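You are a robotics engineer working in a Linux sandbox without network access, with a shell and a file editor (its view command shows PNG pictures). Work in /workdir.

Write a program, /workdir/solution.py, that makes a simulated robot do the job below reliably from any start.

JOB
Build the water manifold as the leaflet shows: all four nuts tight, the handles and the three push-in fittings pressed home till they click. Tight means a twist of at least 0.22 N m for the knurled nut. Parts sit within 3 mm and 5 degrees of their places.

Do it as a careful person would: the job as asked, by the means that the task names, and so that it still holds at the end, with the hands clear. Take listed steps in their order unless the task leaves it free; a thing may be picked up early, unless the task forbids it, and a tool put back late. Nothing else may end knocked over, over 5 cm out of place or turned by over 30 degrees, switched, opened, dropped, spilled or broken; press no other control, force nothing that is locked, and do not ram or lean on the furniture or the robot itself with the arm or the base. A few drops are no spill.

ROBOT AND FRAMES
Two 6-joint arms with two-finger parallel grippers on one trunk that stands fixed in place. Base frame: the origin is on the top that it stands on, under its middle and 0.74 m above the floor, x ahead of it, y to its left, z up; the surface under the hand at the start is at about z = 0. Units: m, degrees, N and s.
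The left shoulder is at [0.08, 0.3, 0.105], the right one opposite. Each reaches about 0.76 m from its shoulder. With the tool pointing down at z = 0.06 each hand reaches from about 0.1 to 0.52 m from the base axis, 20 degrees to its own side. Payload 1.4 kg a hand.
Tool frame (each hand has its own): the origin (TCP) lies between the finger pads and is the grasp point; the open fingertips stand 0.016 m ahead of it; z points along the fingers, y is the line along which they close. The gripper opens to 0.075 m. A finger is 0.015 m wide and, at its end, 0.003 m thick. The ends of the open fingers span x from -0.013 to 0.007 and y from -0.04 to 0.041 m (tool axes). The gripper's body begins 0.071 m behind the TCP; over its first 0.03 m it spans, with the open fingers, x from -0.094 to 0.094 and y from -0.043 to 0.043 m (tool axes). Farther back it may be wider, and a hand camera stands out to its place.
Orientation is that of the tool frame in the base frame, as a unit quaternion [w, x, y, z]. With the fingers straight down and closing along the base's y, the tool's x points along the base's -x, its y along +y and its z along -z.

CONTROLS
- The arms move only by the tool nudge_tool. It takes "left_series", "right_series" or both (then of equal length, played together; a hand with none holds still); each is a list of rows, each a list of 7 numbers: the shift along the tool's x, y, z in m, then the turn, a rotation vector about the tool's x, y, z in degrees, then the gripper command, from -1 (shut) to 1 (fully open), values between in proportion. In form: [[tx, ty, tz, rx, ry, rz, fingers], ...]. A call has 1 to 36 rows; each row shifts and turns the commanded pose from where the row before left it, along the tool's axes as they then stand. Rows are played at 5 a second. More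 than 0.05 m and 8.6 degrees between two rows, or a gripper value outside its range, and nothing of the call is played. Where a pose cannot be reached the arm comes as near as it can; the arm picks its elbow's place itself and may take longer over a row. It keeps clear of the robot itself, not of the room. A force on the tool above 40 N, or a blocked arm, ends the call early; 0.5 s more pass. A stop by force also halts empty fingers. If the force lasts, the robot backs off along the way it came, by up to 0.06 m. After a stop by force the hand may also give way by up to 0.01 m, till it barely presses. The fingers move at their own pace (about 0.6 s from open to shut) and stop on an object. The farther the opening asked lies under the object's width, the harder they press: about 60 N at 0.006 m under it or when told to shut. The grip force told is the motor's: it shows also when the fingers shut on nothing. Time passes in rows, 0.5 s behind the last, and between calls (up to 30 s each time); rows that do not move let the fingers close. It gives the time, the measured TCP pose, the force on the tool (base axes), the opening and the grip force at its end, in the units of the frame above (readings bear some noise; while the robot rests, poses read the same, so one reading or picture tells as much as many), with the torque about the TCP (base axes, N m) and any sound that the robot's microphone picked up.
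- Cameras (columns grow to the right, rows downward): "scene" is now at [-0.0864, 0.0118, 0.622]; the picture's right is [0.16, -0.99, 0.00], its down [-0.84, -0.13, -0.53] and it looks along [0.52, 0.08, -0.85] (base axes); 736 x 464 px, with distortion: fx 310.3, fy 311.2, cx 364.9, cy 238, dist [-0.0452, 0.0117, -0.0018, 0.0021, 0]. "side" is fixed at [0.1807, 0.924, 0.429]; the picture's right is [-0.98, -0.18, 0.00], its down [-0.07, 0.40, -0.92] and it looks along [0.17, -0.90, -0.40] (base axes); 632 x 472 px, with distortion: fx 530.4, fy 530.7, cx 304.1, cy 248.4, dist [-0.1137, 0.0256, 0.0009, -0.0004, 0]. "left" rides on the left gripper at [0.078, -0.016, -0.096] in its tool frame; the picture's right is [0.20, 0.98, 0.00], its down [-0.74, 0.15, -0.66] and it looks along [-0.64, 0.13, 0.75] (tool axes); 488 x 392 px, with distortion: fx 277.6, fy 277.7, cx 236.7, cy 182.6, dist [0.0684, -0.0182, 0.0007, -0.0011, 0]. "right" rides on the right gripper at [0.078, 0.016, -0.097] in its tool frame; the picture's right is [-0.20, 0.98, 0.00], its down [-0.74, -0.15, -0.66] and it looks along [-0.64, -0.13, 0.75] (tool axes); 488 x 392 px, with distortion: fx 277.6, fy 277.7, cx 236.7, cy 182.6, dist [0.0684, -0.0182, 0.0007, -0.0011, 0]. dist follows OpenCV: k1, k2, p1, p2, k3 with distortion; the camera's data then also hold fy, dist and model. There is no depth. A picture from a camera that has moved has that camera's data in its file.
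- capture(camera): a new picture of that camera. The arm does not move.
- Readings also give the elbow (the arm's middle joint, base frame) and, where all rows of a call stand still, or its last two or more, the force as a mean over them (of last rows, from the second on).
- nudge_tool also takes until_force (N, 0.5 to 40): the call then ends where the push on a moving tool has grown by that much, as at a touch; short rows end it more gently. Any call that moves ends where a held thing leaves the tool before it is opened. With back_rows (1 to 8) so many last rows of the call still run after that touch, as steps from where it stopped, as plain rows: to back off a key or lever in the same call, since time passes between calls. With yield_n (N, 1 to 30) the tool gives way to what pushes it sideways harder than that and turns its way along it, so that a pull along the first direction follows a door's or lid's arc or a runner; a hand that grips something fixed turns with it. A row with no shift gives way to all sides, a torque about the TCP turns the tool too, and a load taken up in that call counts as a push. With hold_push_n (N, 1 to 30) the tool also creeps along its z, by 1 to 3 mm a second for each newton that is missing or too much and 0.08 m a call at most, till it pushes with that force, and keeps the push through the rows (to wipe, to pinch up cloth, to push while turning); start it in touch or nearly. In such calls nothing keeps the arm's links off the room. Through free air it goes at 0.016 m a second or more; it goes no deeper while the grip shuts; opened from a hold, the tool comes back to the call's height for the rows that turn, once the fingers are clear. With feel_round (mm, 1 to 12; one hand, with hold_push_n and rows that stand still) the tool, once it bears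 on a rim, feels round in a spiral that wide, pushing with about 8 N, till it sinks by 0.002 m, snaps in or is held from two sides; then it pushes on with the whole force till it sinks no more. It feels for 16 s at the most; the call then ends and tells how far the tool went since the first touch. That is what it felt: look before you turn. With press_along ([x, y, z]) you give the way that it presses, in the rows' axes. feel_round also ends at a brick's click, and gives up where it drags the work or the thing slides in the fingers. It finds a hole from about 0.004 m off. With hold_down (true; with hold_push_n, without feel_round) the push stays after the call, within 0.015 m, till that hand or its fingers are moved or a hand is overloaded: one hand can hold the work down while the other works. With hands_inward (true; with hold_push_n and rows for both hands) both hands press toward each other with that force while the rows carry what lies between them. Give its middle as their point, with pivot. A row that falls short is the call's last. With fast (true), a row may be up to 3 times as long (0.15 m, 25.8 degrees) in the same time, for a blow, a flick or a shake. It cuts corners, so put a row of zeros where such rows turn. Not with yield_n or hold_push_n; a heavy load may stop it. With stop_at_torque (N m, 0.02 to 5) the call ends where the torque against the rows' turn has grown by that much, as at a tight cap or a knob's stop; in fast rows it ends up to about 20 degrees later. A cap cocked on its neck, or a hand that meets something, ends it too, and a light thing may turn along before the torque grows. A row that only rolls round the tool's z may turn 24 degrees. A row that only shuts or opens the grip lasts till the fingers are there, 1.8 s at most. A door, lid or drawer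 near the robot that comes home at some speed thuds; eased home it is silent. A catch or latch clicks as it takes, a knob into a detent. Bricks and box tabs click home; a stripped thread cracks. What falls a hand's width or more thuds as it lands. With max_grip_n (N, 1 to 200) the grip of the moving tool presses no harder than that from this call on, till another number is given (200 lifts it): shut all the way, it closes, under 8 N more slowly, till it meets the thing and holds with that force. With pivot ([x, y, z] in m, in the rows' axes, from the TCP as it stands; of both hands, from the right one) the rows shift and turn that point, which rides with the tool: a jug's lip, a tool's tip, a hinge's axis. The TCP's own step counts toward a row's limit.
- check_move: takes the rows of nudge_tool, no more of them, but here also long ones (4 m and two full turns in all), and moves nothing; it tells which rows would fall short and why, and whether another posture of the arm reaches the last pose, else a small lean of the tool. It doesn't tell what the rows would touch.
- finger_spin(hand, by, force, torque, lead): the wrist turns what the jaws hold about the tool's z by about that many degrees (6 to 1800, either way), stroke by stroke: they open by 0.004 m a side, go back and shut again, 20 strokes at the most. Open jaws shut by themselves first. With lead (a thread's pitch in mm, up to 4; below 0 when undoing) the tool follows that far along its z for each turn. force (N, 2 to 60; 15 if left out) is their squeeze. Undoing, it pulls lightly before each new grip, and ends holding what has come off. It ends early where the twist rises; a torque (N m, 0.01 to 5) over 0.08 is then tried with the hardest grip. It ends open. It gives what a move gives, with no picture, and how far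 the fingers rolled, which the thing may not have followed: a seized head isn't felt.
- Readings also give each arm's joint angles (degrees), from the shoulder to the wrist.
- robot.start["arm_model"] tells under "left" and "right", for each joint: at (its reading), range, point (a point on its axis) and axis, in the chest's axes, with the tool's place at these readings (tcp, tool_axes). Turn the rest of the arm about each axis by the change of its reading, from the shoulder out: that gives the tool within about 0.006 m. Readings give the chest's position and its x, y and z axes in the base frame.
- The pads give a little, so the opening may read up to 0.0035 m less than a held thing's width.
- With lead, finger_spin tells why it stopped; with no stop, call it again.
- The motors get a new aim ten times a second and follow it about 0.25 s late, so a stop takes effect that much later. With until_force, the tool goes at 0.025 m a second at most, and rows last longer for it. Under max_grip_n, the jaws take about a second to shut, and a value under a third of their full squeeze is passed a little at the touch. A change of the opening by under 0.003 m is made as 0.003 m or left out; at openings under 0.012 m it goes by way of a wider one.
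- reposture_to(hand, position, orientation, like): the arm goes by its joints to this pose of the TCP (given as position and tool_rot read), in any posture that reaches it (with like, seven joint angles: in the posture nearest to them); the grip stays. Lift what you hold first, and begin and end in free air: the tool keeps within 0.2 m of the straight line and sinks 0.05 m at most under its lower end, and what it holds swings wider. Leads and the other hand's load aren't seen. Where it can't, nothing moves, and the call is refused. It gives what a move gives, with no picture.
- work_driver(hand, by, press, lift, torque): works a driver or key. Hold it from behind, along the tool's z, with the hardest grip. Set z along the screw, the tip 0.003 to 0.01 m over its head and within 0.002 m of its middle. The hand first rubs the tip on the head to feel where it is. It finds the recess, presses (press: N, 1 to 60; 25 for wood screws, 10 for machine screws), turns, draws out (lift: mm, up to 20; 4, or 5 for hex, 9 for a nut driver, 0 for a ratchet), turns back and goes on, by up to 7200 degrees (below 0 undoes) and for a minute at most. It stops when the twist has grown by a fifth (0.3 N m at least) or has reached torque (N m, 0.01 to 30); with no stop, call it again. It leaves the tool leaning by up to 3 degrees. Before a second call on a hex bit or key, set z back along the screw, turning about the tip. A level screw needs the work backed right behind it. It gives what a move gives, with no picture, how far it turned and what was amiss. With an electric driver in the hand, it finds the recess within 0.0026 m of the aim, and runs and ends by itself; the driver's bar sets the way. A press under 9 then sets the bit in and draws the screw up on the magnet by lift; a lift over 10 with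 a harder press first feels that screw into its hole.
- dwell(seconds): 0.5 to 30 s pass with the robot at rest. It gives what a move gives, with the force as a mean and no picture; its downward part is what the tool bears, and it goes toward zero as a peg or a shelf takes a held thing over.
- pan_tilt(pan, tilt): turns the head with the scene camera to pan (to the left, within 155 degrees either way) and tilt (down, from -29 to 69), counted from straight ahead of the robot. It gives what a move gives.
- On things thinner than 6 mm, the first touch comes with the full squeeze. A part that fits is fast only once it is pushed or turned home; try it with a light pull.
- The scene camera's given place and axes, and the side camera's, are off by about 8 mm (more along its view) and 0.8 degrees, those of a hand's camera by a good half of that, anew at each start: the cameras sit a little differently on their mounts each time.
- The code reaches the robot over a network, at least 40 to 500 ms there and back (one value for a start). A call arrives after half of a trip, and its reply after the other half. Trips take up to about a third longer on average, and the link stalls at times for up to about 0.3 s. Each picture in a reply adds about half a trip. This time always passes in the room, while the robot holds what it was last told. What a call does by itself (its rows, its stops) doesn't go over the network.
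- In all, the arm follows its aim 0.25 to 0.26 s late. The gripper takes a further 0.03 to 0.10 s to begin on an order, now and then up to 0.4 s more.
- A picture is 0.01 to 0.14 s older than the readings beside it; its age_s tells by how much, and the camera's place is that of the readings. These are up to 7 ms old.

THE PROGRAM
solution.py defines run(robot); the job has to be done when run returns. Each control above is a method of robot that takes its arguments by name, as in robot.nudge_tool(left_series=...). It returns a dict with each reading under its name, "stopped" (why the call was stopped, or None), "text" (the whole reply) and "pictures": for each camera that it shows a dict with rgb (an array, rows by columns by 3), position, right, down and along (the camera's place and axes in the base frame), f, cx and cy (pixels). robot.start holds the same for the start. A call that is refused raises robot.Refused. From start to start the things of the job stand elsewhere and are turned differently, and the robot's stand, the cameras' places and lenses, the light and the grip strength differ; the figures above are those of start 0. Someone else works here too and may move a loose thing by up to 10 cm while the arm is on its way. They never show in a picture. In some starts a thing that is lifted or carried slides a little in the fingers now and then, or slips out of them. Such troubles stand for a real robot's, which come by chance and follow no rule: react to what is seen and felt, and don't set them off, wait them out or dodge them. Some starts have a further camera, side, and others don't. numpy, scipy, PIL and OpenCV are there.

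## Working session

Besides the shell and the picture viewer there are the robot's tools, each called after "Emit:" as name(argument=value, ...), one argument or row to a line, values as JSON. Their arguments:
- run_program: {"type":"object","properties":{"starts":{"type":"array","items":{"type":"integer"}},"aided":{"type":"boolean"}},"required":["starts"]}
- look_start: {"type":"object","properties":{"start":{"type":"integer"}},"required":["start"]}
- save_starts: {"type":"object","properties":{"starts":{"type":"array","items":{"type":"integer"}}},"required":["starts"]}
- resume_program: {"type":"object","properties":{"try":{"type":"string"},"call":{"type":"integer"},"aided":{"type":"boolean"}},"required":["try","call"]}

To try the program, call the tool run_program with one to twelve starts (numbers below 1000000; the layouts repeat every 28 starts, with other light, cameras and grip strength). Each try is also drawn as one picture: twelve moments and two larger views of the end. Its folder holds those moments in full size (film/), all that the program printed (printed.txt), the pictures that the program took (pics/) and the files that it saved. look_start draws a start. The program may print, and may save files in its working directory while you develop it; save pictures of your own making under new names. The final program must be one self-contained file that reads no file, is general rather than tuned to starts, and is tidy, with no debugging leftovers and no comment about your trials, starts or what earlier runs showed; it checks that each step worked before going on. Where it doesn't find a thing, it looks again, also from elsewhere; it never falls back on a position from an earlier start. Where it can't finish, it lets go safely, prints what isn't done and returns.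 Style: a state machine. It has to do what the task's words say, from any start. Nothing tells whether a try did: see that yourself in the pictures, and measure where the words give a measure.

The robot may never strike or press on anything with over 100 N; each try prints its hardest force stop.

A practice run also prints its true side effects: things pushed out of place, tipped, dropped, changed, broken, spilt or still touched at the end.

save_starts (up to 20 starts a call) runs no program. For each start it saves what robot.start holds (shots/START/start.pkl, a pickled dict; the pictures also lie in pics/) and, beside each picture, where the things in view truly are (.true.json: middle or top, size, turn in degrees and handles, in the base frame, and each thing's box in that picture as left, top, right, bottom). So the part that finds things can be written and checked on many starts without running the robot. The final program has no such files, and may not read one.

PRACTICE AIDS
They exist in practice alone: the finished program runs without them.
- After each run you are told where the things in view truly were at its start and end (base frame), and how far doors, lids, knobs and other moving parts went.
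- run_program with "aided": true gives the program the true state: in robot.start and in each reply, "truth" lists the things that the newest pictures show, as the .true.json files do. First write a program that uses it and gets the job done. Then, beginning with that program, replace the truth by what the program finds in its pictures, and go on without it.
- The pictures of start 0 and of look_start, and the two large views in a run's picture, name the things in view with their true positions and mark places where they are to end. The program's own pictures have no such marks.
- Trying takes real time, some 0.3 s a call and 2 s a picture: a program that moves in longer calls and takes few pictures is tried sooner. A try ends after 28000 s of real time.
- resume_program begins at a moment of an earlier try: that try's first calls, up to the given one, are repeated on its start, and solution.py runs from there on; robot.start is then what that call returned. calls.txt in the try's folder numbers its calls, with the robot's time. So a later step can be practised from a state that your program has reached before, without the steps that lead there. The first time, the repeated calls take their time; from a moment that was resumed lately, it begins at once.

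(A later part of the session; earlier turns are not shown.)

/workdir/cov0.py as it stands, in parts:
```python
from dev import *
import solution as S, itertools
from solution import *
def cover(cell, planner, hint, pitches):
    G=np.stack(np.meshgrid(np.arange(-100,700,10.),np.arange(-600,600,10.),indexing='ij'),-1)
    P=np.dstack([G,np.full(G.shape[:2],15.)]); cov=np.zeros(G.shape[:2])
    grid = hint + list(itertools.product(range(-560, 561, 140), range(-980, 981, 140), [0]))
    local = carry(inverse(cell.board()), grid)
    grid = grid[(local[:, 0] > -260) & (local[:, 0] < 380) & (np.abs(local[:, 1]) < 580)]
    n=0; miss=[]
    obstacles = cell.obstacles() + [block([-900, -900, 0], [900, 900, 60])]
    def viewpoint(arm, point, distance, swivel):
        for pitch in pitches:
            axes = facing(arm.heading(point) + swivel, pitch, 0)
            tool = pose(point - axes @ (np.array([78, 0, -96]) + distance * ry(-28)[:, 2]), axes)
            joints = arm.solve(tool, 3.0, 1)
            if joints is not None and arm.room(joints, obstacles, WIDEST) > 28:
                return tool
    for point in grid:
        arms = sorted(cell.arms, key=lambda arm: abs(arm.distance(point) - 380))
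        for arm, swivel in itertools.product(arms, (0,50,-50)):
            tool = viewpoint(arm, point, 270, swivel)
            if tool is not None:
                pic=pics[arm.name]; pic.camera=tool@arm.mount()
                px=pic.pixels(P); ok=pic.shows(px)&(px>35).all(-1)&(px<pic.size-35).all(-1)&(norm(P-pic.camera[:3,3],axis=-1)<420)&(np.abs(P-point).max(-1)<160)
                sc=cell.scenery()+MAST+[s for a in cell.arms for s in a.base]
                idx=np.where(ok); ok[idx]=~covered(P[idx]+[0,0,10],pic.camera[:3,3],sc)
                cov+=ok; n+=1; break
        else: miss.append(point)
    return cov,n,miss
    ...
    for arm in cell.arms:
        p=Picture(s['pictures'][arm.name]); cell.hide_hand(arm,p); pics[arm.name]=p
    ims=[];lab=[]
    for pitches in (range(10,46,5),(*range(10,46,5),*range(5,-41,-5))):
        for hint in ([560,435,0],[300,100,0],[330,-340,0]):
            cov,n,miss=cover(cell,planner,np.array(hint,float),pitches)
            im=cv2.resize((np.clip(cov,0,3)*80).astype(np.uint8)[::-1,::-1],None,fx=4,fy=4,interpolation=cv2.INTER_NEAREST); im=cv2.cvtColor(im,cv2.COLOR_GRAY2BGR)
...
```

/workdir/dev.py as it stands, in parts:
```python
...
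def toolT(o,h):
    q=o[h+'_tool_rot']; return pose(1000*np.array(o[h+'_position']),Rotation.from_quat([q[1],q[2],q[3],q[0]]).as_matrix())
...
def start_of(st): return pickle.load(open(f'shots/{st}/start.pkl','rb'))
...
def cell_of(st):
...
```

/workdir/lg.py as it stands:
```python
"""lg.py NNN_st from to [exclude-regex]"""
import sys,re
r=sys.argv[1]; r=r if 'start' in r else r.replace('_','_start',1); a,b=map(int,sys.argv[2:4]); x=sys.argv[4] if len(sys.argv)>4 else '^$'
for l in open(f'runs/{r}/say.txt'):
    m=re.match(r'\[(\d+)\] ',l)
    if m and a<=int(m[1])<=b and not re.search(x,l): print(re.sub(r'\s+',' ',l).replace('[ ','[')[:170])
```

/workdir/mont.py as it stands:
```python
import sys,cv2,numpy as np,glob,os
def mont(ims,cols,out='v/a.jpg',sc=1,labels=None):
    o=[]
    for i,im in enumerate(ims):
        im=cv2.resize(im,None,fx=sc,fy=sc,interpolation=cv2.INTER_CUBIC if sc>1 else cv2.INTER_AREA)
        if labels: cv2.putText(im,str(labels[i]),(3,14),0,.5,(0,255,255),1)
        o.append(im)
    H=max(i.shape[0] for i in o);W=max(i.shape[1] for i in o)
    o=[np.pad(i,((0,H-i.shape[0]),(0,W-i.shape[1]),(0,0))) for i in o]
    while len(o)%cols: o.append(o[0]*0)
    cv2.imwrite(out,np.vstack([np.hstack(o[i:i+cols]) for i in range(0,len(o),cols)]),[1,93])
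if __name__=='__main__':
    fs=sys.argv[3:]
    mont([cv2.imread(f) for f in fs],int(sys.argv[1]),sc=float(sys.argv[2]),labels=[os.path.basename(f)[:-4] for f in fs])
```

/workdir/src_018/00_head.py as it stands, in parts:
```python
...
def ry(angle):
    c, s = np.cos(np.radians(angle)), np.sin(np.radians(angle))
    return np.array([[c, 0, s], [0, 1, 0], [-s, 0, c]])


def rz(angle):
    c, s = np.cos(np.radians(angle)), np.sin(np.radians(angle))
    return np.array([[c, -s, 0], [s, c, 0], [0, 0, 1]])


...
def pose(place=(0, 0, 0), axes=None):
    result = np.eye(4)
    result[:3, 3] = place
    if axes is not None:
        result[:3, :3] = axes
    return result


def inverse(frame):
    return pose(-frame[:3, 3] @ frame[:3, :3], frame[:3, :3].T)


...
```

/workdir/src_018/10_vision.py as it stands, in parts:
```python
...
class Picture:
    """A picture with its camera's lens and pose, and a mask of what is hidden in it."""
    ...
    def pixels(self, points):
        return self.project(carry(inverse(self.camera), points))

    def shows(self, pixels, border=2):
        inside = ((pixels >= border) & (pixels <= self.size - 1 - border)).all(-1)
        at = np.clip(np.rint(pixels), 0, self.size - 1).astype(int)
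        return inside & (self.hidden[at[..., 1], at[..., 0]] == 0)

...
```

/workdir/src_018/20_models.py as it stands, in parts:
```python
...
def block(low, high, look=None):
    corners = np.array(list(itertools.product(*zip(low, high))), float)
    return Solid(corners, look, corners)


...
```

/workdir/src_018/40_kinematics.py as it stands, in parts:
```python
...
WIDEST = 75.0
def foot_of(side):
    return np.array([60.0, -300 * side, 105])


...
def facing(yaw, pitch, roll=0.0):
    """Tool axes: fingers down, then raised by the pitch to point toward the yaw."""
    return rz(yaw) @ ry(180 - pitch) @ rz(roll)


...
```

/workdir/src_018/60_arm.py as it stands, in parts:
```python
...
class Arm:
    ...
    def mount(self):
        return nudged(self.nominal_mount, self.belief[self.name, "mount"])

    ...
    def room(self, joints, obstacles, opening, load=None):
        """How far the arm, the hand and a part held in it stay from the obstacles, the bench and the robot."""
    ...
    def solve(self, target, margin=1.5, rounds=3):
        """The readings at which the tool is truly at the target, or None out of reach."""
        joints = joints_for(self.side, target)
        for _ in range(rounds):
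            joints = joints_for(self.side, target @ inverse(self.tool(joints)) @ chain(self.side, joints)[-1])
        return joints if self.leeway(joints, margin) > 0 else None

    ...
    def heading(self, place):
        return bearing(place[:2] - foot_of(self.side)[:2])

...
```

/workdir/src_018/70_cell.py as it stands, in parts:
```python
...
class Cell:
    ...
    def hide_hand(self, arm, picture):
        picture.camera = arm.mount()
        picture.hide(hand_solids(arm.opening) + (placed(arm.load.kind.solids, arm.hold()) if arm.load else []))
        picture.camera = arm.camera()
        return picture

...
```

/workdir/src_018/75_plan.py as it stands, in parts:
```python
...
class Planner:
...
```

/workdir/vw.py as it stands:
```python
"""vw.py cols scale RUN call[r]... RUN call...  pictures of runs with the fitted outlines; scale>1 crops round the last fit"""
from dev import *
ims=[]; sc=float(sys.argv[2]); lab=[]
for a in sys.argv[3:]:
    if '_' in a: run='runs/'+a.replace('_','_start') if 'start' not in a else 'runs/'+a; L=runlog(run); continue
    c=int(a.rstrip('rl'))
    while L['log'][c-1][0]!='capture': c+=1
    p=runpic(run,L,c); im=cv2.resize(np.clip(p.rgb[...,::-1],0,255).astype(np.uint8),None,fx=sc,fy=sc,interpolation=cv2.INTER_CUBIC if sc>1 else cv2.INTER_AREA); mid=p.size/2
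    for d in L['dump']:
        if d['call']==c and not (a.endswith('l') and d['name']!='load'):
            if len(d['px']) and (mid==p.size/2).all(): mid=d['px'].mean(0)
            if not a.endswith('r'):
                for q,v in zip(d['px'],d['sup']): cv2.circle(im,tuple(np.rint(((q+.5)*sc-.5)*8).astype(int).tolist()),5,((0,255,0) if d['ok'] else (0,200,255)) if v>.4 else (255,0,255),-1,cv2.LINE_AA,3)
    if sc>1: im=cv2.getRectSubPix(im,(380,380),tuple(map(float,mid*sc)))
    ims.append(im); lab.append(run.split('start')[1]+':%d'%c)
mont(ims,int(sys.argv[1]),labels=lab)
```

View /workdir/v/a.jpg

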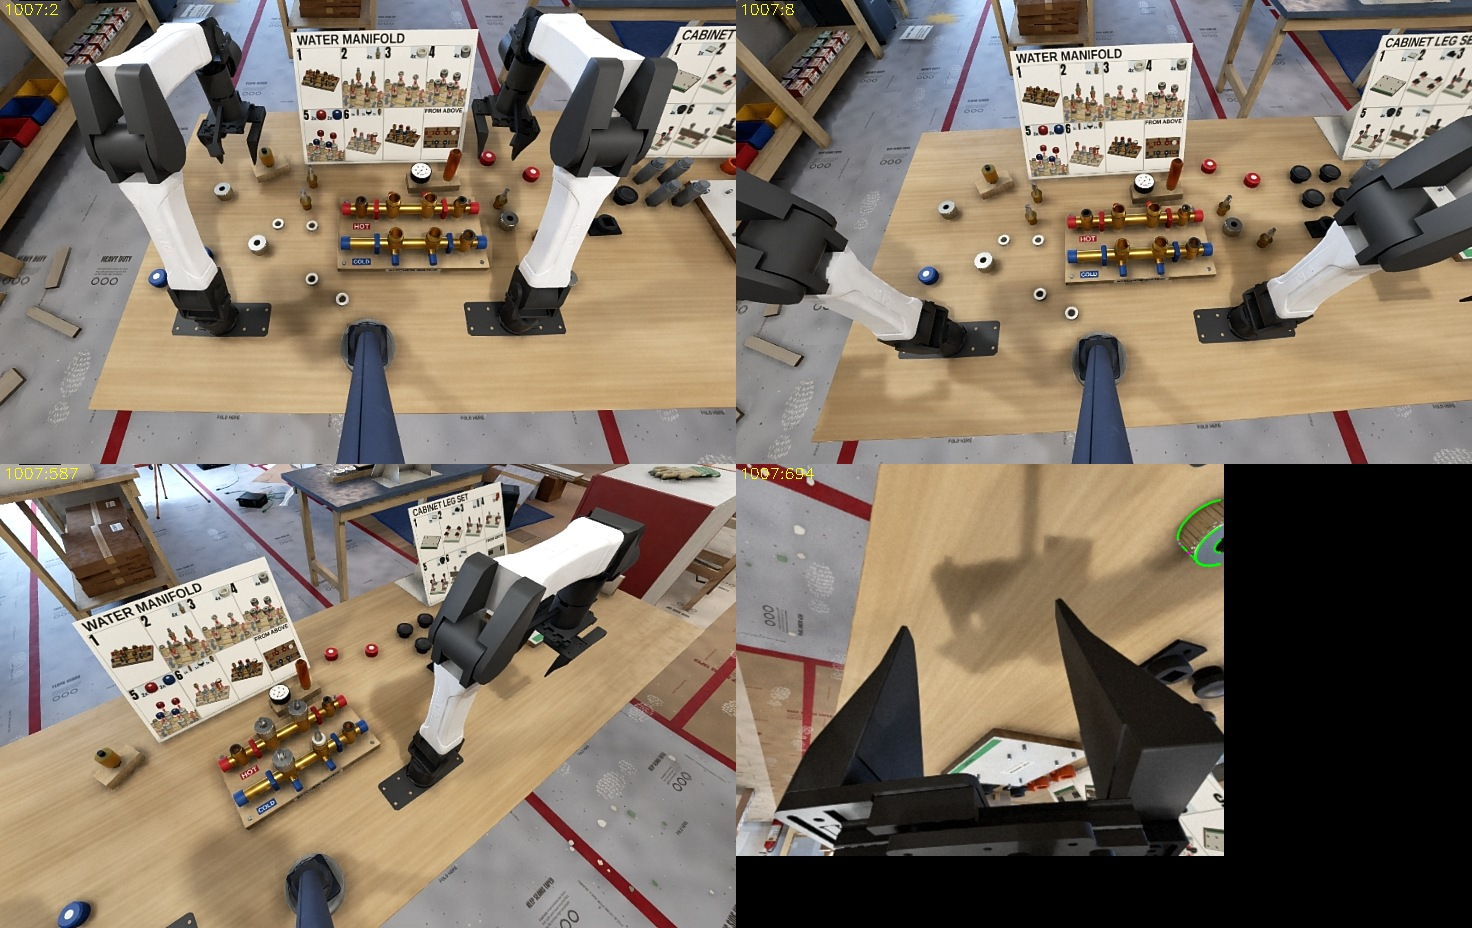

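```bash
cd /workdir && cat src/60_arm.py | sed -n 1,150p; sed -i "s/^import solution as S, itertools/import itertools/; /^from solution import/d; s/p=Picture(s\['pictures'\]\[arm.name\]); cell/p=Picture(s['pictures'][arm.name]); arm.nominal_mount=inverse(toolT(s,arm.name))@p.given; cell/" cov0.py && time python3 cov0.py
```

```text
# ---------------------------------------------------------------------------- moving an arm

class Trouble(Exception):
    """A step did not go as planned."""


class Arm:
    """One arm. Its readings are off, so poses are true ones, found through the belief."""
    PLAY = np.array([0.8, 0.8, 0.6, 0.17, 0.17, 0.2])
    SHAKE = np.array([0.75, 1.05, -1.05, 1.5, 1.5, 1.5])
    STIFFNESS = np.array([80, 80, 80, 10, 10, 10])      # N m for each radian

    def __init__(self, robot, belief, name):
        self.robot, self.belief, self.name, self.side = robot, belief, name, SIDES[name]
        belief.put((name, "offsets"), [0.8, 0.8, 0.7, 2.4, 2.4, 2.6])
        belief.put((name, "sag"), [0, 0.03, 0.05, 0.15, 0.8, 0], [0, 0.04, 0.05, 0.4, 1.2, 0])
        belief.put((name, "stand"), [2.5, 2.5, 2.5, 0.25, 0.4, 0.1])
        belief.put((name, "mount"), [4, 4, 4, 0.35, 0.35, 0.35])
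        belief.put((name, "play"), self.PLAY)
        self.zeroing = levers(self.side, ZEROED)
        self.base = placed(BASE, pose(foot_of(self.side) * [1, 1, 0]))
        self.neighbours = MAST + placed(BASE + [rod(58, 80, 420)], pose(foot_of(-self.side) * [1, 1, 0]))
        self.shyness = 0.0          # a wider berth from the robot itself, after the controller has asked for one
        self.reply = robot.start
        self.aim = self.reading()
        self.joints = joints_for(self.side, self.aim)
        self.jaws = WIDEST
        self.nominal_mount = None
        self.load, self.load_width, self.nominal_hold = None, None, None
        self.sounds = ""            # what was heard since the load was taken

    # -- what is known

    def reading(self):
        w, x, y, z = self.reply[self.name + "_tool_rot"]
        return pose(1000 * np.array(self.reply[self.name + "_position"]), Rotation.from_quat([x, y, z, w]).as_matrix())

    @property
    def opening(self):
        return 1000 * self.reply[self.name + "_opening"]

    def lag(self):
        return norm(difference(self.reading(), self.aim)[:3])

    def twist(self):
        """The torque about the vertical that stands against a clockwise turn, in N m."""
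        return self.reply[self.name + "_torque"][2]

    def tool(self, joints=None):
        """Where the tool truly is when the joints read so."""
        joints, belief = self.joints if joints is None else joints, self.belief
        sag = belief[self.name, "sag"] * weight_torques(self.side, chain(self.side, joints))
        foot = pose(foot_of(self.side))
        stand = nudged(foot, belief[self.name, "stand"]) @ inverse(foot)
        offsets = belief[self.name, "offsets"]
        tool = shifted(chain(self.side, joints + offsets + sag)[-1], -self.zeroing @ offsets)
        return nudged(stand @ tool, belief[self.name, "play"])

    def doubt(self):
        """Allows for the hand being farther from its reckoned pose than usual."""
        self.belief.loosen((self.name, "play"), [1.5, 1.5, 3.0, 0.5, 0.5, 0.5])

    def mount(self):
        return nudged(self.nominal_mount, self.belief[self.name, "mount"])

    def camera(self):
        return self.tool() @ self.mount()

    def hold(self):
        """The pose of the load in the tool's frame."""
        return screw(self.belief[self.name, "hold"]) @ self.nominal_hold

    def take(self, part, width, hold):
        self.load, self.load_width, self.sounds = part, width, ""
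        self.expect_hold(hold, [1, 1, 0.8, 1.5, 1.5, 0.1])

    def expect_hold(self, hold, spread):
        self.nominal_hold = hold
        self.belief.put((self.name, "hold"), spread)

    def holds(self):
        return -4.5 < self.opening - self.load_width < 3.0

    def check_load(self):
        if not self.holds():
            raise Trouble("the fingers, %.0f mm apart, do not hold the %s" % (self.opening, self.load.kind.name))

    def load_height(self):
        return (self.tool() @ self.hold())[2, 3]

    def hand_balls(self, opening):
        return (HAND_BALLS + opening * HAND_SPREAD) * [1, self.side, 1, 1]

    def own_room(self, joints, opening):
        """How far the hand stays from the robot itself, while the other arm is parked."""
        frames = chain(self.side, joints)
        hand = carry_balls(frames[-1], self.hand_balls(opening))
        return min(ball_gap(np.r_[hand, limb_balls(frames)], self.neighbours), ball_gap(hand, self.base),
                   line_gap(hand, frames[1][:3, 3], frames[2][:3, 3]) - 48,
                   line_gap(hand, *carry(frames[1], [[0, -31, 0], [0, 31, 0]])) - 26) - self.shyness

    def room(self, joints, obstacles, opening, load=None):
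        """How far the arm, the hand and a part held in it stay from the obstacles, the bench and the robot."""
        tool = self.tool(joints)
        hand = carry_balls(tool, self.hand_balls(opening))
        balls = np.r_[hand, limb_balls(chain(self.side, joints))]
        if load:
            balls = np.r_[balls, carry_balls(tool @ self.hold(), load.kind.balls())]
        behind_tips = hand[HAND_BALLS[:, 2] < -30]
        return min(ball_gap(balls, obstacles), self.own_room(joints, opening),
                   (behind_tips[:, 2] - behind_tips[:, 3]).min() - 6)

    def leeway(self, joints, margin):
        """How much more than a margin the joints keep from their limits, as they read and as they truly stand."""
        both = np.array([joints, joints + self.belief[self.name, "offsets"] * [1, 1, 0, 1, 1, 1]])
        return (np.minimum(both - LOW, HIGH - both) - margin).min()

    def solve(self, target, margin=1.5, rounds=3):
        """The readings at which the tool is truly at the target, or None out of reach."""
        joints = joints_for(self.side, target)
        for _ in range(rounds):
            joints = joints_for(self.side, target @ inverse(self.tool(joints)) @ chain(self.side, joints)[-1])
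        return joints if self.leeway(joints, margin) > 0 else None

    def posture(self, target):
        joints = self.solve(target, 0.3)
        if joints is None:
            raise Trouble("a pose is out of reach")
        return joints

    def raised(self, joints, lift, pull=0.0):
        """A posture so much higher and nearer, with the fingers pitched up as far as that needs, or None."""
        outward = rz(self.side * joints[0])
        for pitch in range(0, 41, 4):
            change = np.r_[outward @ [-pull, 0, lift], -pitch * outward[:, 1]]
            found = joints_for(self.side, nudged(chain(self.side, joints)[-1], change))
            if self.leeway(found, 1.0) > 0:
                return found
        return None

    def above(self, target, lift):
        """A pose in reach that is so much higher than the target, or else the target itself."""
        joints = self.raised(self.posture(target), lift)
        return target if joints is None else self.tool(joints)

    def distance(self, place):
        return norm(place - foot_of(self.side))

    def heading(self, place):
        return bearing(place[:2] - foot_of(self.side)[:2])
real	0m3.195s
user	0m3.162s
sys	0m0.032s
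```

View /workdir/v/a.jpg

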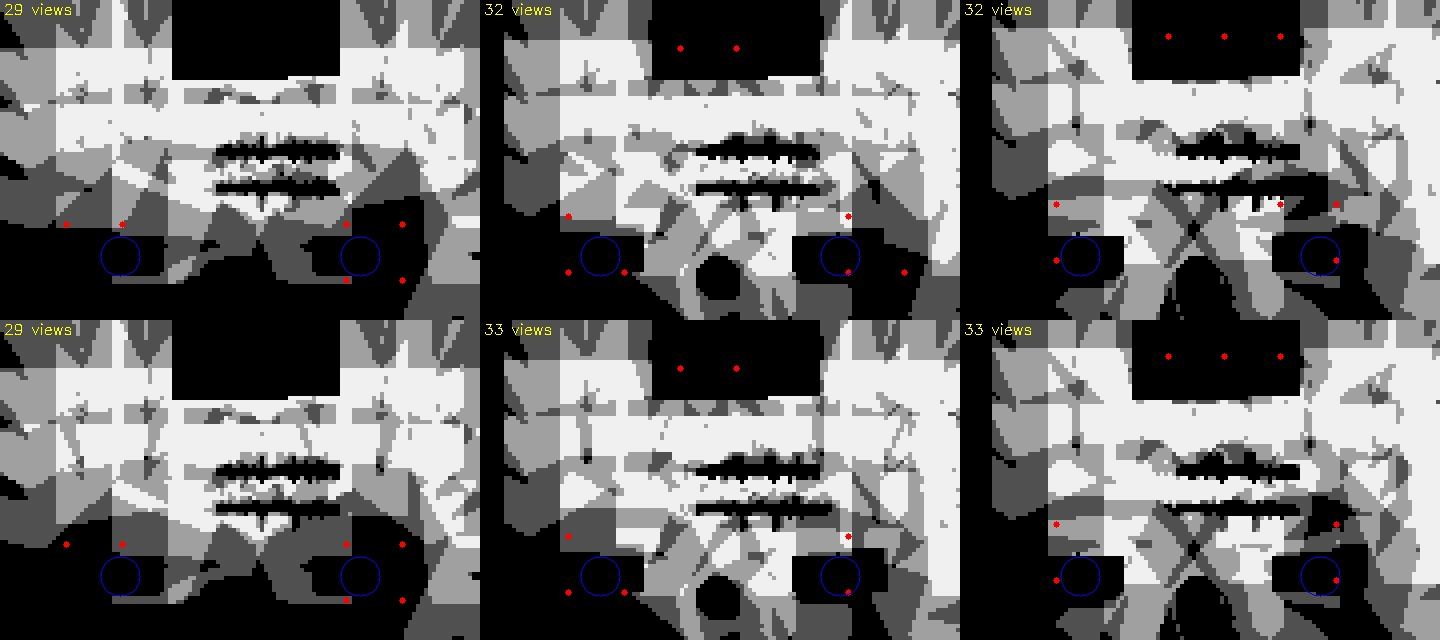

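```bash
cd /workdir && python3 - <<'EOF'
s=open('cov0.py').read()
s=s.replace("def cover(cell, planner, hint, pitches):","def cover(cell, planner, hint, pitches, ways):")
s=s.replace("for arm, swivel in itertools.product(arms, (0,50,-50)):\n            tool = viewpoint(arm, point, 270, swivel)","for arm, (dist,swivel) in itertools.product(arms, ways):\n            tool = viewpoint(arm, point, dist, swivel)")
s=s.replace("for pitches in (range(10,46,5),(*range(10,46,5),*range(5,-41,-5))):","for pitches,ways in ((range(10,46,5),[(270,w) for w in (0,50,-50,100,-100)]),((*range(10,46,5),*range(5,-21,-5)),[(270,w) for w in (0,50,-50,100,-100)]),((*range(10,46,5),*range(5,-21,-5)),[(d,w) for d in (270,190) for w in (0,50,-50,100,-100)])):")
s=s.replace("np.array(hint,float),pitches)","np.array(hint,float),pitches,ways)")
open('cov0.py','w').write(s)
EOF
python3 cov0.py
```

```text
(no output)
```

View /workdir/v/a.jpg

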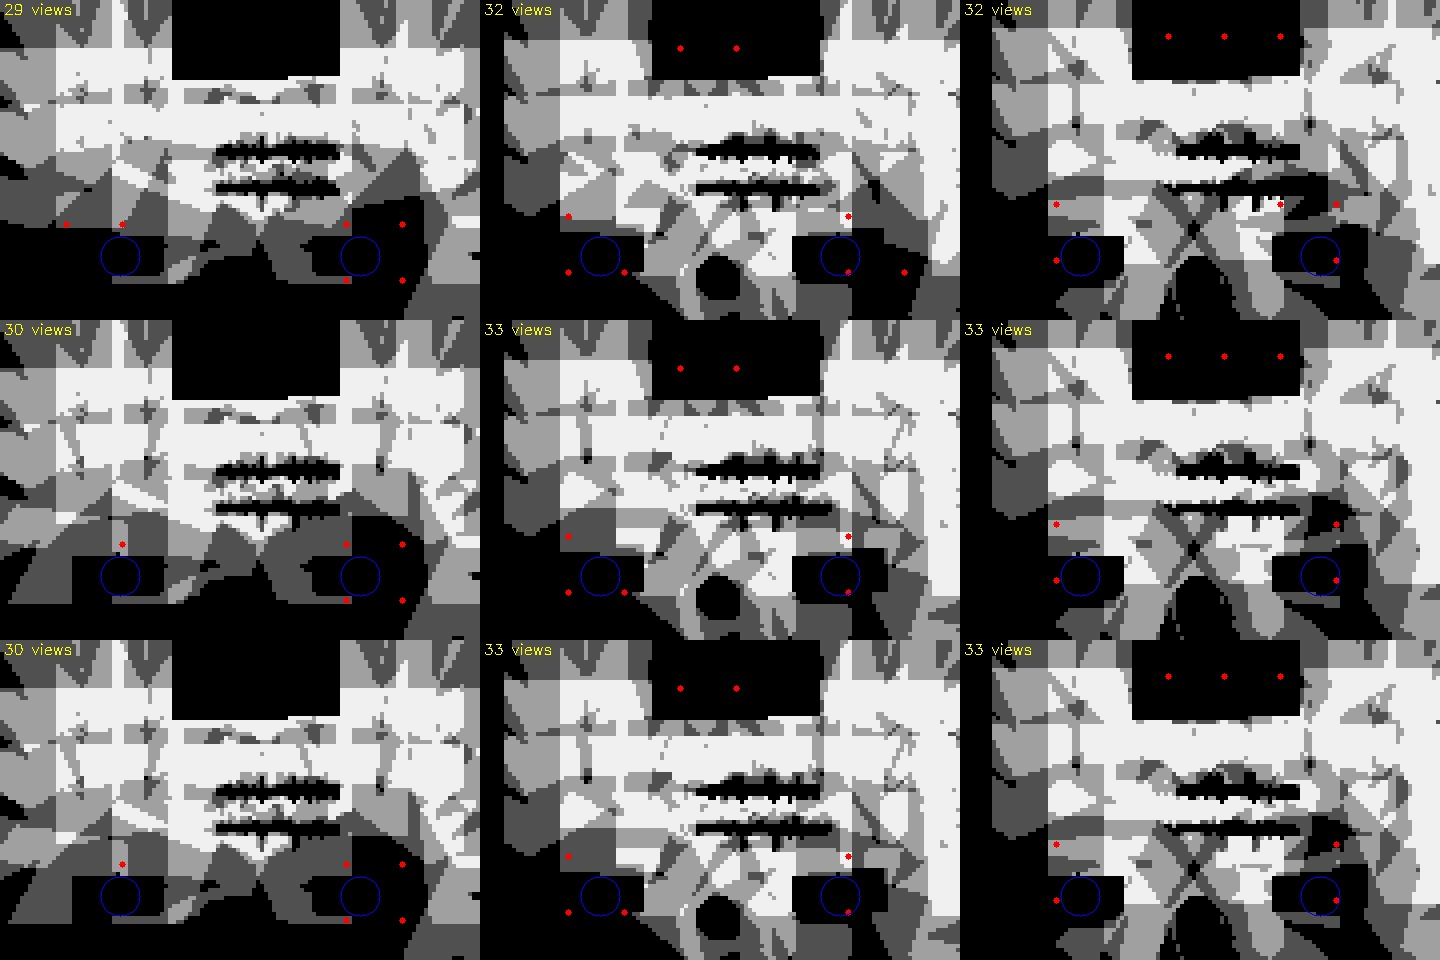

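```bash
cd /workdir && cat > cov1.py <<'EOF'
from dev import *
st=27; cell=cell_of(st); planner=Planner(cell); s=start_of(st); pics={}
for arm in cell.arms:
    p=Picture(s['pictures'][arm.name]); arm.nominal_mount=inverse(toolT(s,arm.name))@p.given; cell.hide_hand(arm,p); pics[arm.name]=p
obstacles = cell.obstacles() + [block([-900, -900, 0], [900, 900, 60])]
for arm in cell.arms:
  for head in (0,45,90):
    for r in (150,165,180,200,220):
      for d in (230,270):
        point=foot_of(arm.side)*[1,1,0]+r*rz(-arm.side*head)[:,0]; out=[]
        for pitch in range(-35,16,5):
            axes = facing(arm.heading(point), pitch, 0)
            tool = pose(point - axes @ (np.array([78, 0, -96]) + d * ry(-28)[:, 2]), axes)
            j = arm.solve(tool, 3.0, 1)
            if j is not None:
                pic=pics[arm.name]; pic.camera=tool@arm.mount(); rs=np.arange(60,400,5); P=foot_of(arm.side)*[1,1,0]+np.outer(rs,rz(-arm.side*head)[:,0])+[0,0,15]
                px=pic.pixels(P); ok=pic.shows(px)&(px>30).all(-1)
                out.append('%d:%d(r%d)'%(pitch,arm.room(j,obstacles,WIDEST),rs[ok].min()))
        if arm.side==1 and head==45: print(arm.name,head,r,d,*out)
EOF
python3 cov1.py
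```

```text
right 45 150 230 -15:18(r90) -10:11(r90) -5:4(r90) 0:-3(r85) 5:-13(r80) 10:-22(r80) 15:-31(r75)
right 45 150 270 10:-13(r65) 15:-21(r60)
right 45 165 230 -15:25(r105) -10:19(r105) -5:12(r105) 0:3(r100) 5:-5(r95) 10:-16(r95) 15:-26(r90)
right 45 165 270 0:6(r90) 5:-1(r85) 10:-9(r80) 15:-18(r75)
right 45 180 230 -15:30(r120) -10:27(r120) -5:20(r120) 0:11(r115) 5:2(r110) 10:-8(r110) 15:-20(r105)
right 45 180 270 0:13(r105) 5:4(r100) 10:-4(r95) 15:-14(r90)
right 45 200 230 -15:30(r140) -10:30(r140) -5:29(r140) 0:23(r135) 5:13(r130) 10:2(r130) 15:-10(r125)
right 45 200 270 -5:28(r125) 0:21(r125) 5:13(r120) 10:3(r115) 15:-7(r110)
right 45 220 230 -15:30(r160) -10:30(r160) -5:29(r160) 0:27(r155) 5:24(r150) 10:14(r150) 15:1(r145)
right 45 220 270 -5:37(r145) 0:31(r145) 5:22(r140) 10:12(r135) 15:0(r130)
```

```bash
cd /workdir && python3 lg.py 018_1015 0 30 'board|travel|see ' | cut -c1-150 | head -40; python3 lg.py 018_1015 650 790 'board|travel' | cut -c1-150 | head -14; echo; python3 lg.py 018_1015 186 222 'travel' | cut -c1-190 | head -70
```

```text
[0] STATE glance left cartridge (hot pipe, left) t 0.00 
[2] STATE survey left cartridge (hot pipe, left) t 0.00 
[8] locate [265.4 -110.5 0.3] 0.64 
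[8] locate [487.3 11.8 0. ] 0.98 
[8] locate [487.3 11.8 0. ] 0.98 
[8] found arrester [412.4 -220.3 6.8 0. 0. ] 
[8] found gauge [405.8 -148.1 3.1 0. 0. ] 
[8] found vent [430.9 232.1 2.2 0. 0. ] 
[8] found cartridge [344.3 -334.9 0. 0. 0. ] 
[8] found cartridge [281.8 -326.8 0. 0. 0. ] 
[8] found cartridge [347.8 141.3 0. 0. 0. ] 
[8] found cartridge [409.6 11. 0. 0. 0. ] 
[8] found red handle [440.4 -416.4 0. 0. 0. ] 
[8] found red handle [478.2 -317.7 0. 0. 0. ] 
[8] found blue handle [144.7 242.6 0. 0. 0. ] 
[8] found ring [122.2 14.3 0. 0. 0. ] 
[8] found ring [84.6 73.9 0. 0. 0. ] 
[8] found ring [310.4 198.3 0. 0. 0. ] 
[8] found ring [388.3 84.6 0. 0. 0. ] 
[8] found nut [341.4 320.2 0. 0. 0. ] 
[8] found nut [247. 261.7 0. 0. 0. ] 
[8] found nut [294.1 -454.9 0. 0. 0. ] 
[8] found nut [194.8 -354.7 0. 0. 0. ] 
[8] STATE calibrate left cartridge (hot pipe, left) t 26.30 
[15] left [-0.7 0.4 0.1 2.5 -0.6 -5. ] [0. 0.1 0.1 0.4 0.7 0. ] [0.3 -1.7 -2.6 0.2 0. -0. ] [-4. -2.7 6.1 -0.2 0.5 0.2] [266.4 -105.8 0.1] 
[25] right [-0. -0.6 0.2 1.6 -0.3 -1.3] [0. 0. 0. 0.4 1.2 0. ] [1.9 -2.1 0. 0.1 -0.1 -0. ] [5.1 -0.5 -9.4 -0.4 -0.5 -0.6] [263.8 -103.7 -0. ] 
[25] STATE choose right cartridge (hot pipe, left) t 116.30 
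[25] table [[1.9 1.9 1.9 1.9] 
[25] errand 1.86 right 10 [342.7 -331.6 0. ] cartridge (cold pipe, right) None 
[25] STATE approach right cartridge (cold pipe, right) t 116.30 
[27] STATE grasp right cartridge (cold pipe, right) t 126.20 
[650] >> nudge_tool heard: snap 
[650] pressed 22 low [216. -63.6 107.2] tilt [0.4 0.6] lag [7.6 12.3 32.5 6.3 -3.7 -0.1] F [0.4, 3.1, 20.6] T [0.04, -0.06, 0.0] open 36.60 49.40 
[651] eased low [216.7 -63.7 109.2] tilt [0.3 0.4] lag [0.2 -0.7 -0.9 -0.2 0.4 -0.2] F [-0.1, 3.0, 0.4] T [-0.17, -0.03, -0.02] open 36.60 49.50 
[651] STATE release right blue handle (cold pipe, left) t 2067.20 
[654] STATE inspect right blue handle (cold pipe, left) t 2073.70 
[655] fitted blue handle 0.92 [-0.5 -0.8 0.4 0.9 -1.8 -0. ] 110.49 
[655] STATE choose right blue handle (cold pipe, left) t 2073.70 
[655] STATE comb right blue handle (cold pipe, right) t 2073.70 
[709] see blue handle ok 0.95 n64 vis0.78 m0 [0.1 -0. 0. 0. 0.1 0.1] 
[709] found blue handle [143.3 398.1 0. 0. 0. ] 
[709] STATE choose left blue handle (cold pipe, right) t 2366.60 
[709] table [[14.]] 
[709] errand 4.65 left 0 [143.3 398.1 0. ] blue handle (cold pipe, right) [66. 106. 0.] 
[709] STATE approach left blue handle (cold pipe, right) t 2366.60 

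[187] see ring ok 0.79 n136 vis1.00 m16 [-2.2 0.3 1.5 -0.5 0.2 0.2] 
[188] grasp err [-1.2 -0.8 0.5 0.1 0.1 0.2] 
[189] gripped low [380.5 89.6 -0.4] tilt [0.1 0. ] lag [-0.3 0.1 -0.2 0. 0.1 0. ] F [1.0, 1.6, 0.8] T [-0.02, 0.02, 0.05] open 25.20 50.10 
[190] STATE carry right ring (hot pipe, left) t 618.10 
[192] wide 0 0 0.41 [-0.6 -0.4 0.7 0.3 -1.1 0. ] 
[192] wide 0 -14 0.38 [1.7 -0.2 -1.3 0.6 -8.8 -0.1] 
[192] wide 0 14 0.35 [-1.8 -0.4 0.6 0.3 9.2 0. ] 
[192] wide -7 0 0.41 [-1.2 -0.5 2. 0.6 -2. 0. ] 
[192] wide -7 -14 0.36 [0.4 -0.6 2.1 1.3 -12.3 -0.2] 
[192] wide -7 14 0.26 [1.7 0.1 7.6 -0.1 10.3 -0. ] 
[192] wide -14 0 0.24 [3.3 -0.5 13.4 0.9 -2.8 -0. ] 
[192] wide -14 -14 0.26 [-4. -0.6 10.6 1. -12.9 -0.1] 
[192] wide -14 14 0.26 [0. 0. 10.6 -0.1 8.9 -0. ] 
[192] wide 7 0 0.40 [1.2 0. -2.9 -0.7 1.1 0. ] 
[192] wide 7 -14 0.28 [5.7 0.3 -6.2 0.1 -15.7 -0. ] 
[192] wide 7 14 0.33 [0. -0.1 -2.7 0. 11.2 0. ] 
[192] see load ok 0.43 n64 vis0.84 m0 [-0.4 0.4 0.6 -0.5 -0. -0. ] 
[192] carried [-1.5 -0.4 0.6 0.3 -0.4 0.2] 
[192] STATE align right ring (hot pipe, left) t 625.50 
[194] wide 0 0 0.46 [0.2 -0. 0.2 0.8 -1.7 -0. ] 
[194] wide 0 -14 0.45 [0.3 -0.1 0.4 0.6 -3. -0.1] 
[194] wide 0 14 0.40 [-1.7 -0.2 1.1 0.5 9.1 0.1] 
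[194] wide -7 0 0.44 [-0.7 -0.2 2.1 0.7 -3.2 -0. ] 
[194] wide -7 -14 0.43 [-0.9 -0.3 2.9 0.8 -5.2 -0.1] 
[194] wide -7 14 0.33 [2. 0. 7.6 0.4 10.4 0. ] 
[194] wide -14 0 0.27 [1.3 -0.3 14. 0.4 1.7 -0. ] 
[194] wide -14 -14 0.31 [-4.4 -0.3 11.6 0.4 -12.7 -0. ] 
[194] wide -14 14 0.35 [-0.1 -0. 11.2 0.2 9.3 0. ] 
[194] wide 7 0 0.46 [1. 0.1 -1.4 0.6 -0.6 -0. ] 
[194] wide 7 -14 0.44 [1.6 0.2 -2. -0.1 -2.7 0. ] 
[194] wide 7 14 0.25 [-8.3 0.1 -10.3 -0. 5.6 -0. ] 
[194] see load ok 0.44 n64 vis0.82 m1 [-0.1 0.1 0.2 -1. -0.2 -0.2] 
[194] see board ok 0.78 n314 vis0.24 m1 [0.1 0.7 0.1 0. -0. 0. ] 
[194] align [-0.1 -1.4] hold [-1.5 -0.4 0.6 0.7 -1.2 0.2] 
[196] wide 0 0 0.43 [-0.1 -0.1 0.5 0.2 -0.7 0. ] 
[196] wide 0 -14 0.38 [1.7 0. -0.3 0.2 -8.5 -0. ] 
[196] wide 0 14 0.39 [-1.8 -0.1 1.2 0.2 9.9 0. ] 
[196] wide -7 0 0.41 [-1. -0.2 2.3 0.2 -2.3 0. ] 
[196] wide -7 -14 0.38 [0.2 -0.5 4.2 0.9 -14.3 -0.1] 
[196] wide -7 14 0.35 [1.6 0. 8.1 0.3 11.3 0. ] 
[196] wide -14 0 0.27 [-0.3 -0.2 14. 0.2 5.7 -0. ] 
[196] wide -14 -14 0.29 [-4.2 -0.3 10.8 0.2 -11.6 -0. ] 
[196] wide -14 14 0.37 [-0.3 0. 11.3 -0. 10.2 -0. ] 
[196] wide 7 0 0.42 [0.4 0.1 -0.7 0.1 0.2 -0. ] 
[196] wide 7 -14 0.40 [2.7 0.4 -2.9 -0. -5.4 -0. ] 
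[196] wide 7 14 0.38 [-0.7 0.1 -0.9 -0.1 11.2 -0. ] 
[196] see load ok 0.42 n60 vis0.82 m0 [-0. 0. 0.1 -0.3 -0. -0.1] 
[196] see board ok 0.76 n312 vis0.25 m1 [0. -0.2 -0.3 0.1 -0.1 -0.1] 
[196] align [0.6 -0.3] hold [-1.5 -0.4 0.7 0.8 -1.5 0.2] 
[198] wide 0 0 0.38 [-0.3 -0.1 0.6 0.1 -0.6 0. ] 
[198] wide 0 -14 0.34 [1.3 -0.1 0.2 0.3 -8.3 -0. ] 
[198] wide 0 14 0.38 [-1.6 -0.1 0.7 0.3 10.4 0. ] 
[198] wide -7 0 0.36 [-1.2 -0.2 2.6 0.2 -2.2 0. ] 
[198] wide -7 -14 0.33 [-0.3 -0.5 3.8 0.7 -11.1 -0.1] 
[198] wide -7 14 0.36 [1.6 -0.1 8. 0.6 11.4 0.1] 
[198] wide -14 0 0.38 [-0.6 -0.1 11.9 0.2 10. -0. ] 
[198] wide -14 -14 0.27 [4.8 -0.2 17.1 0.1 -11.2 -0. ] 
[198] wide -14 14 0.38 [-0.5 -0.1 11.5 0.2 10.4 0. ] 
[198] wide 7 0 0.27 [-8.7 0.4 -10.3 -0.3 -4.8 -0. ] 
[198] wide 7 -14 0.20 [-6.1 0.3 -10. 0.1 -17.2 -0. ] 
[198] wide 7 14 0.37 [-0.4 0. -1.6 0.3 11.5 0. ] 
[198] see load NO 0.38 n56 vis0.82 m0 [-0. -0. 0.2 -0.2 -0.1 -0.1] 
[198] TROUBLE the ring does not show in the fingers 
[198] STATE recover right ring (hot pipe, left) t 638.70 
[200] STATE survey right ring (hot pipe, left) t 644.70 
[204] see board ok 0.61 n325 vis0.63 m1 [-0.3 -0.9 -2.4 -0.1 0. -0. ] 
[204] locate [481.8 17.4 0.2] 0.98 
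[204] locate [481.8 17.4 0.2] 0.98 
[204] see arrester ok 0.91 n47 vis1.00 m0 [0. 0.1 0.8 -0. -0. 0. ] 
[204] see gauge ok 0.68 n44 vis1.00 m0 [-0. 0.1 1.4 0. 0. -0. ] 
```

```bash
cd /workdir && python3 lg.py 018_1022 126 136 'travel' | cut -c1-150 | head -50; python3 vw.py 4 3 018_1015 192l 194l 196l 198l 018_1022 129l 131l 133l 135l
```

```text
[128] see ring ok 0.74 n135 vis1.00 m4 [-0.9 0.8 0.9 -1. -0. -0.2] 
[129] grasp err [-0.7 -0.9 0.6 0.1 0.2 0.2] 
[130] gripped low [268.1 153.7 0. ] tilt [-0.1 -0.3] lag [-0. 1.4 0.2 0.4 -0. 0.1] F [1.2, 2.5, 1.5] T [-0.07, 0.04, -0.02] open 25.70 51.00 
[131] STATE carry right ring (hot pipe, left) t 376.60 
[133] wide 0 0 0.48 [1.1 -0.3 0.1 0.8 -2.3 0. ] 
[133] wide 0 -14 0.47 [0.8 -0.4 0.9 0.8 -3.3 -0.1] 
[133] wide 0 14 0.32 [-3.4 0.1 -0.8 -0.4 9.1 -0. ] 
[133] wide -7 0 0.48 [0.1 -0.6 2.1 1. -4. 0. ] 
[133] wide -7 -14 0.48 [-0. -0.6 2.8 1. -5.2 -0.1] 
[133] wide -7 14 0.25 [2.2 -0. 7.6 -0.1 11.3 -0. ] 
[133] wide -14 0 0.45 [-1. -0.8 4.7 1.2 -7. 0. ] 
[133] wide -14 -14 0.42 [-1.3 -0.8 6.4 1.3 -9.9 -0.2] 
[133] wide -14 14 0.26 [0.2 -0.1 11. 0.2 9.8 0. ] 
[133] wide 7 0 0.47 [1.9 -0.1 -1.4 0.2 -1.2 0. ] 
[133] wide 7 -14 0.47 [1.8 -0.2 -1.1 0.2 -1.7 -0. ] 
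[133] wide 7 14 0.31 [-2.6 0.1 -3.1 -0.5 12.1 -0.1] 
[133] see load ok 0.48 n78 vis0.86 m2 [-0.8 -0.2 0.1 -2. -0.4 -0.4] 
[133] carried [0.1 -0.4 0.9 1. -1.5 0.2] 
[133] STATE align right ring (hot pipe, left) t 384.40 
[135] wide 0 0 0.38 [-0.3 -0.1 0.8 0.1 -1. 0. ] 
[135] wide 0 -14 0.37 [-0.6 -0.2 1.7 0.1 -2.2 -0. ] 
[135] wide 0 14 0.28 [4.7 -0.3 2.6 0.3 14.3 0. ] 
[135] wide -7 0 0.37 [-1.1 -0.2 2.7 0.2 -2.9 -0. ] 
[135] wide -7 -14 0.35 [-1.6 -0.3 4.3 0.3 -5.5 -0. ] 
[135] wide -7 14 0.29 [2.4 -0.4 6.2 0.5 13.4 0.1] 
[135] wide -14 0 0.25 [1.1 -0.3 14.8 0.2 0.6 -0. ] 
[135] wide -14 -14 0.25 [0.9 -0.3 16.8 0.2 -2.8 -0. ] 
[135] wide -14 14 0.29 [-0.1 -0.5 10.3 0.4 11.9 0. ] 
[135] wide 7 0 0.24 [-5.2 0.1 -14.6 0.3 -0.5 -0. ] 
[135] wide 7 -14 0.18 [-4.6 0.3 -12.9 0. -20.1 -0. ] 
[135] wide 7 14 0.21 [-7.9 -0.1 -10.4 0. 10.5 0. ] 
[135] see load NO 0.38 n63 vis0.88 m0 [-0. -0.1 0.3 -0.2 0. 0. ] 
[135] TROUBLE the ring does not show in the fingers 
[135] STATE recover right ring (hot pipe, left) t 388.10 
```

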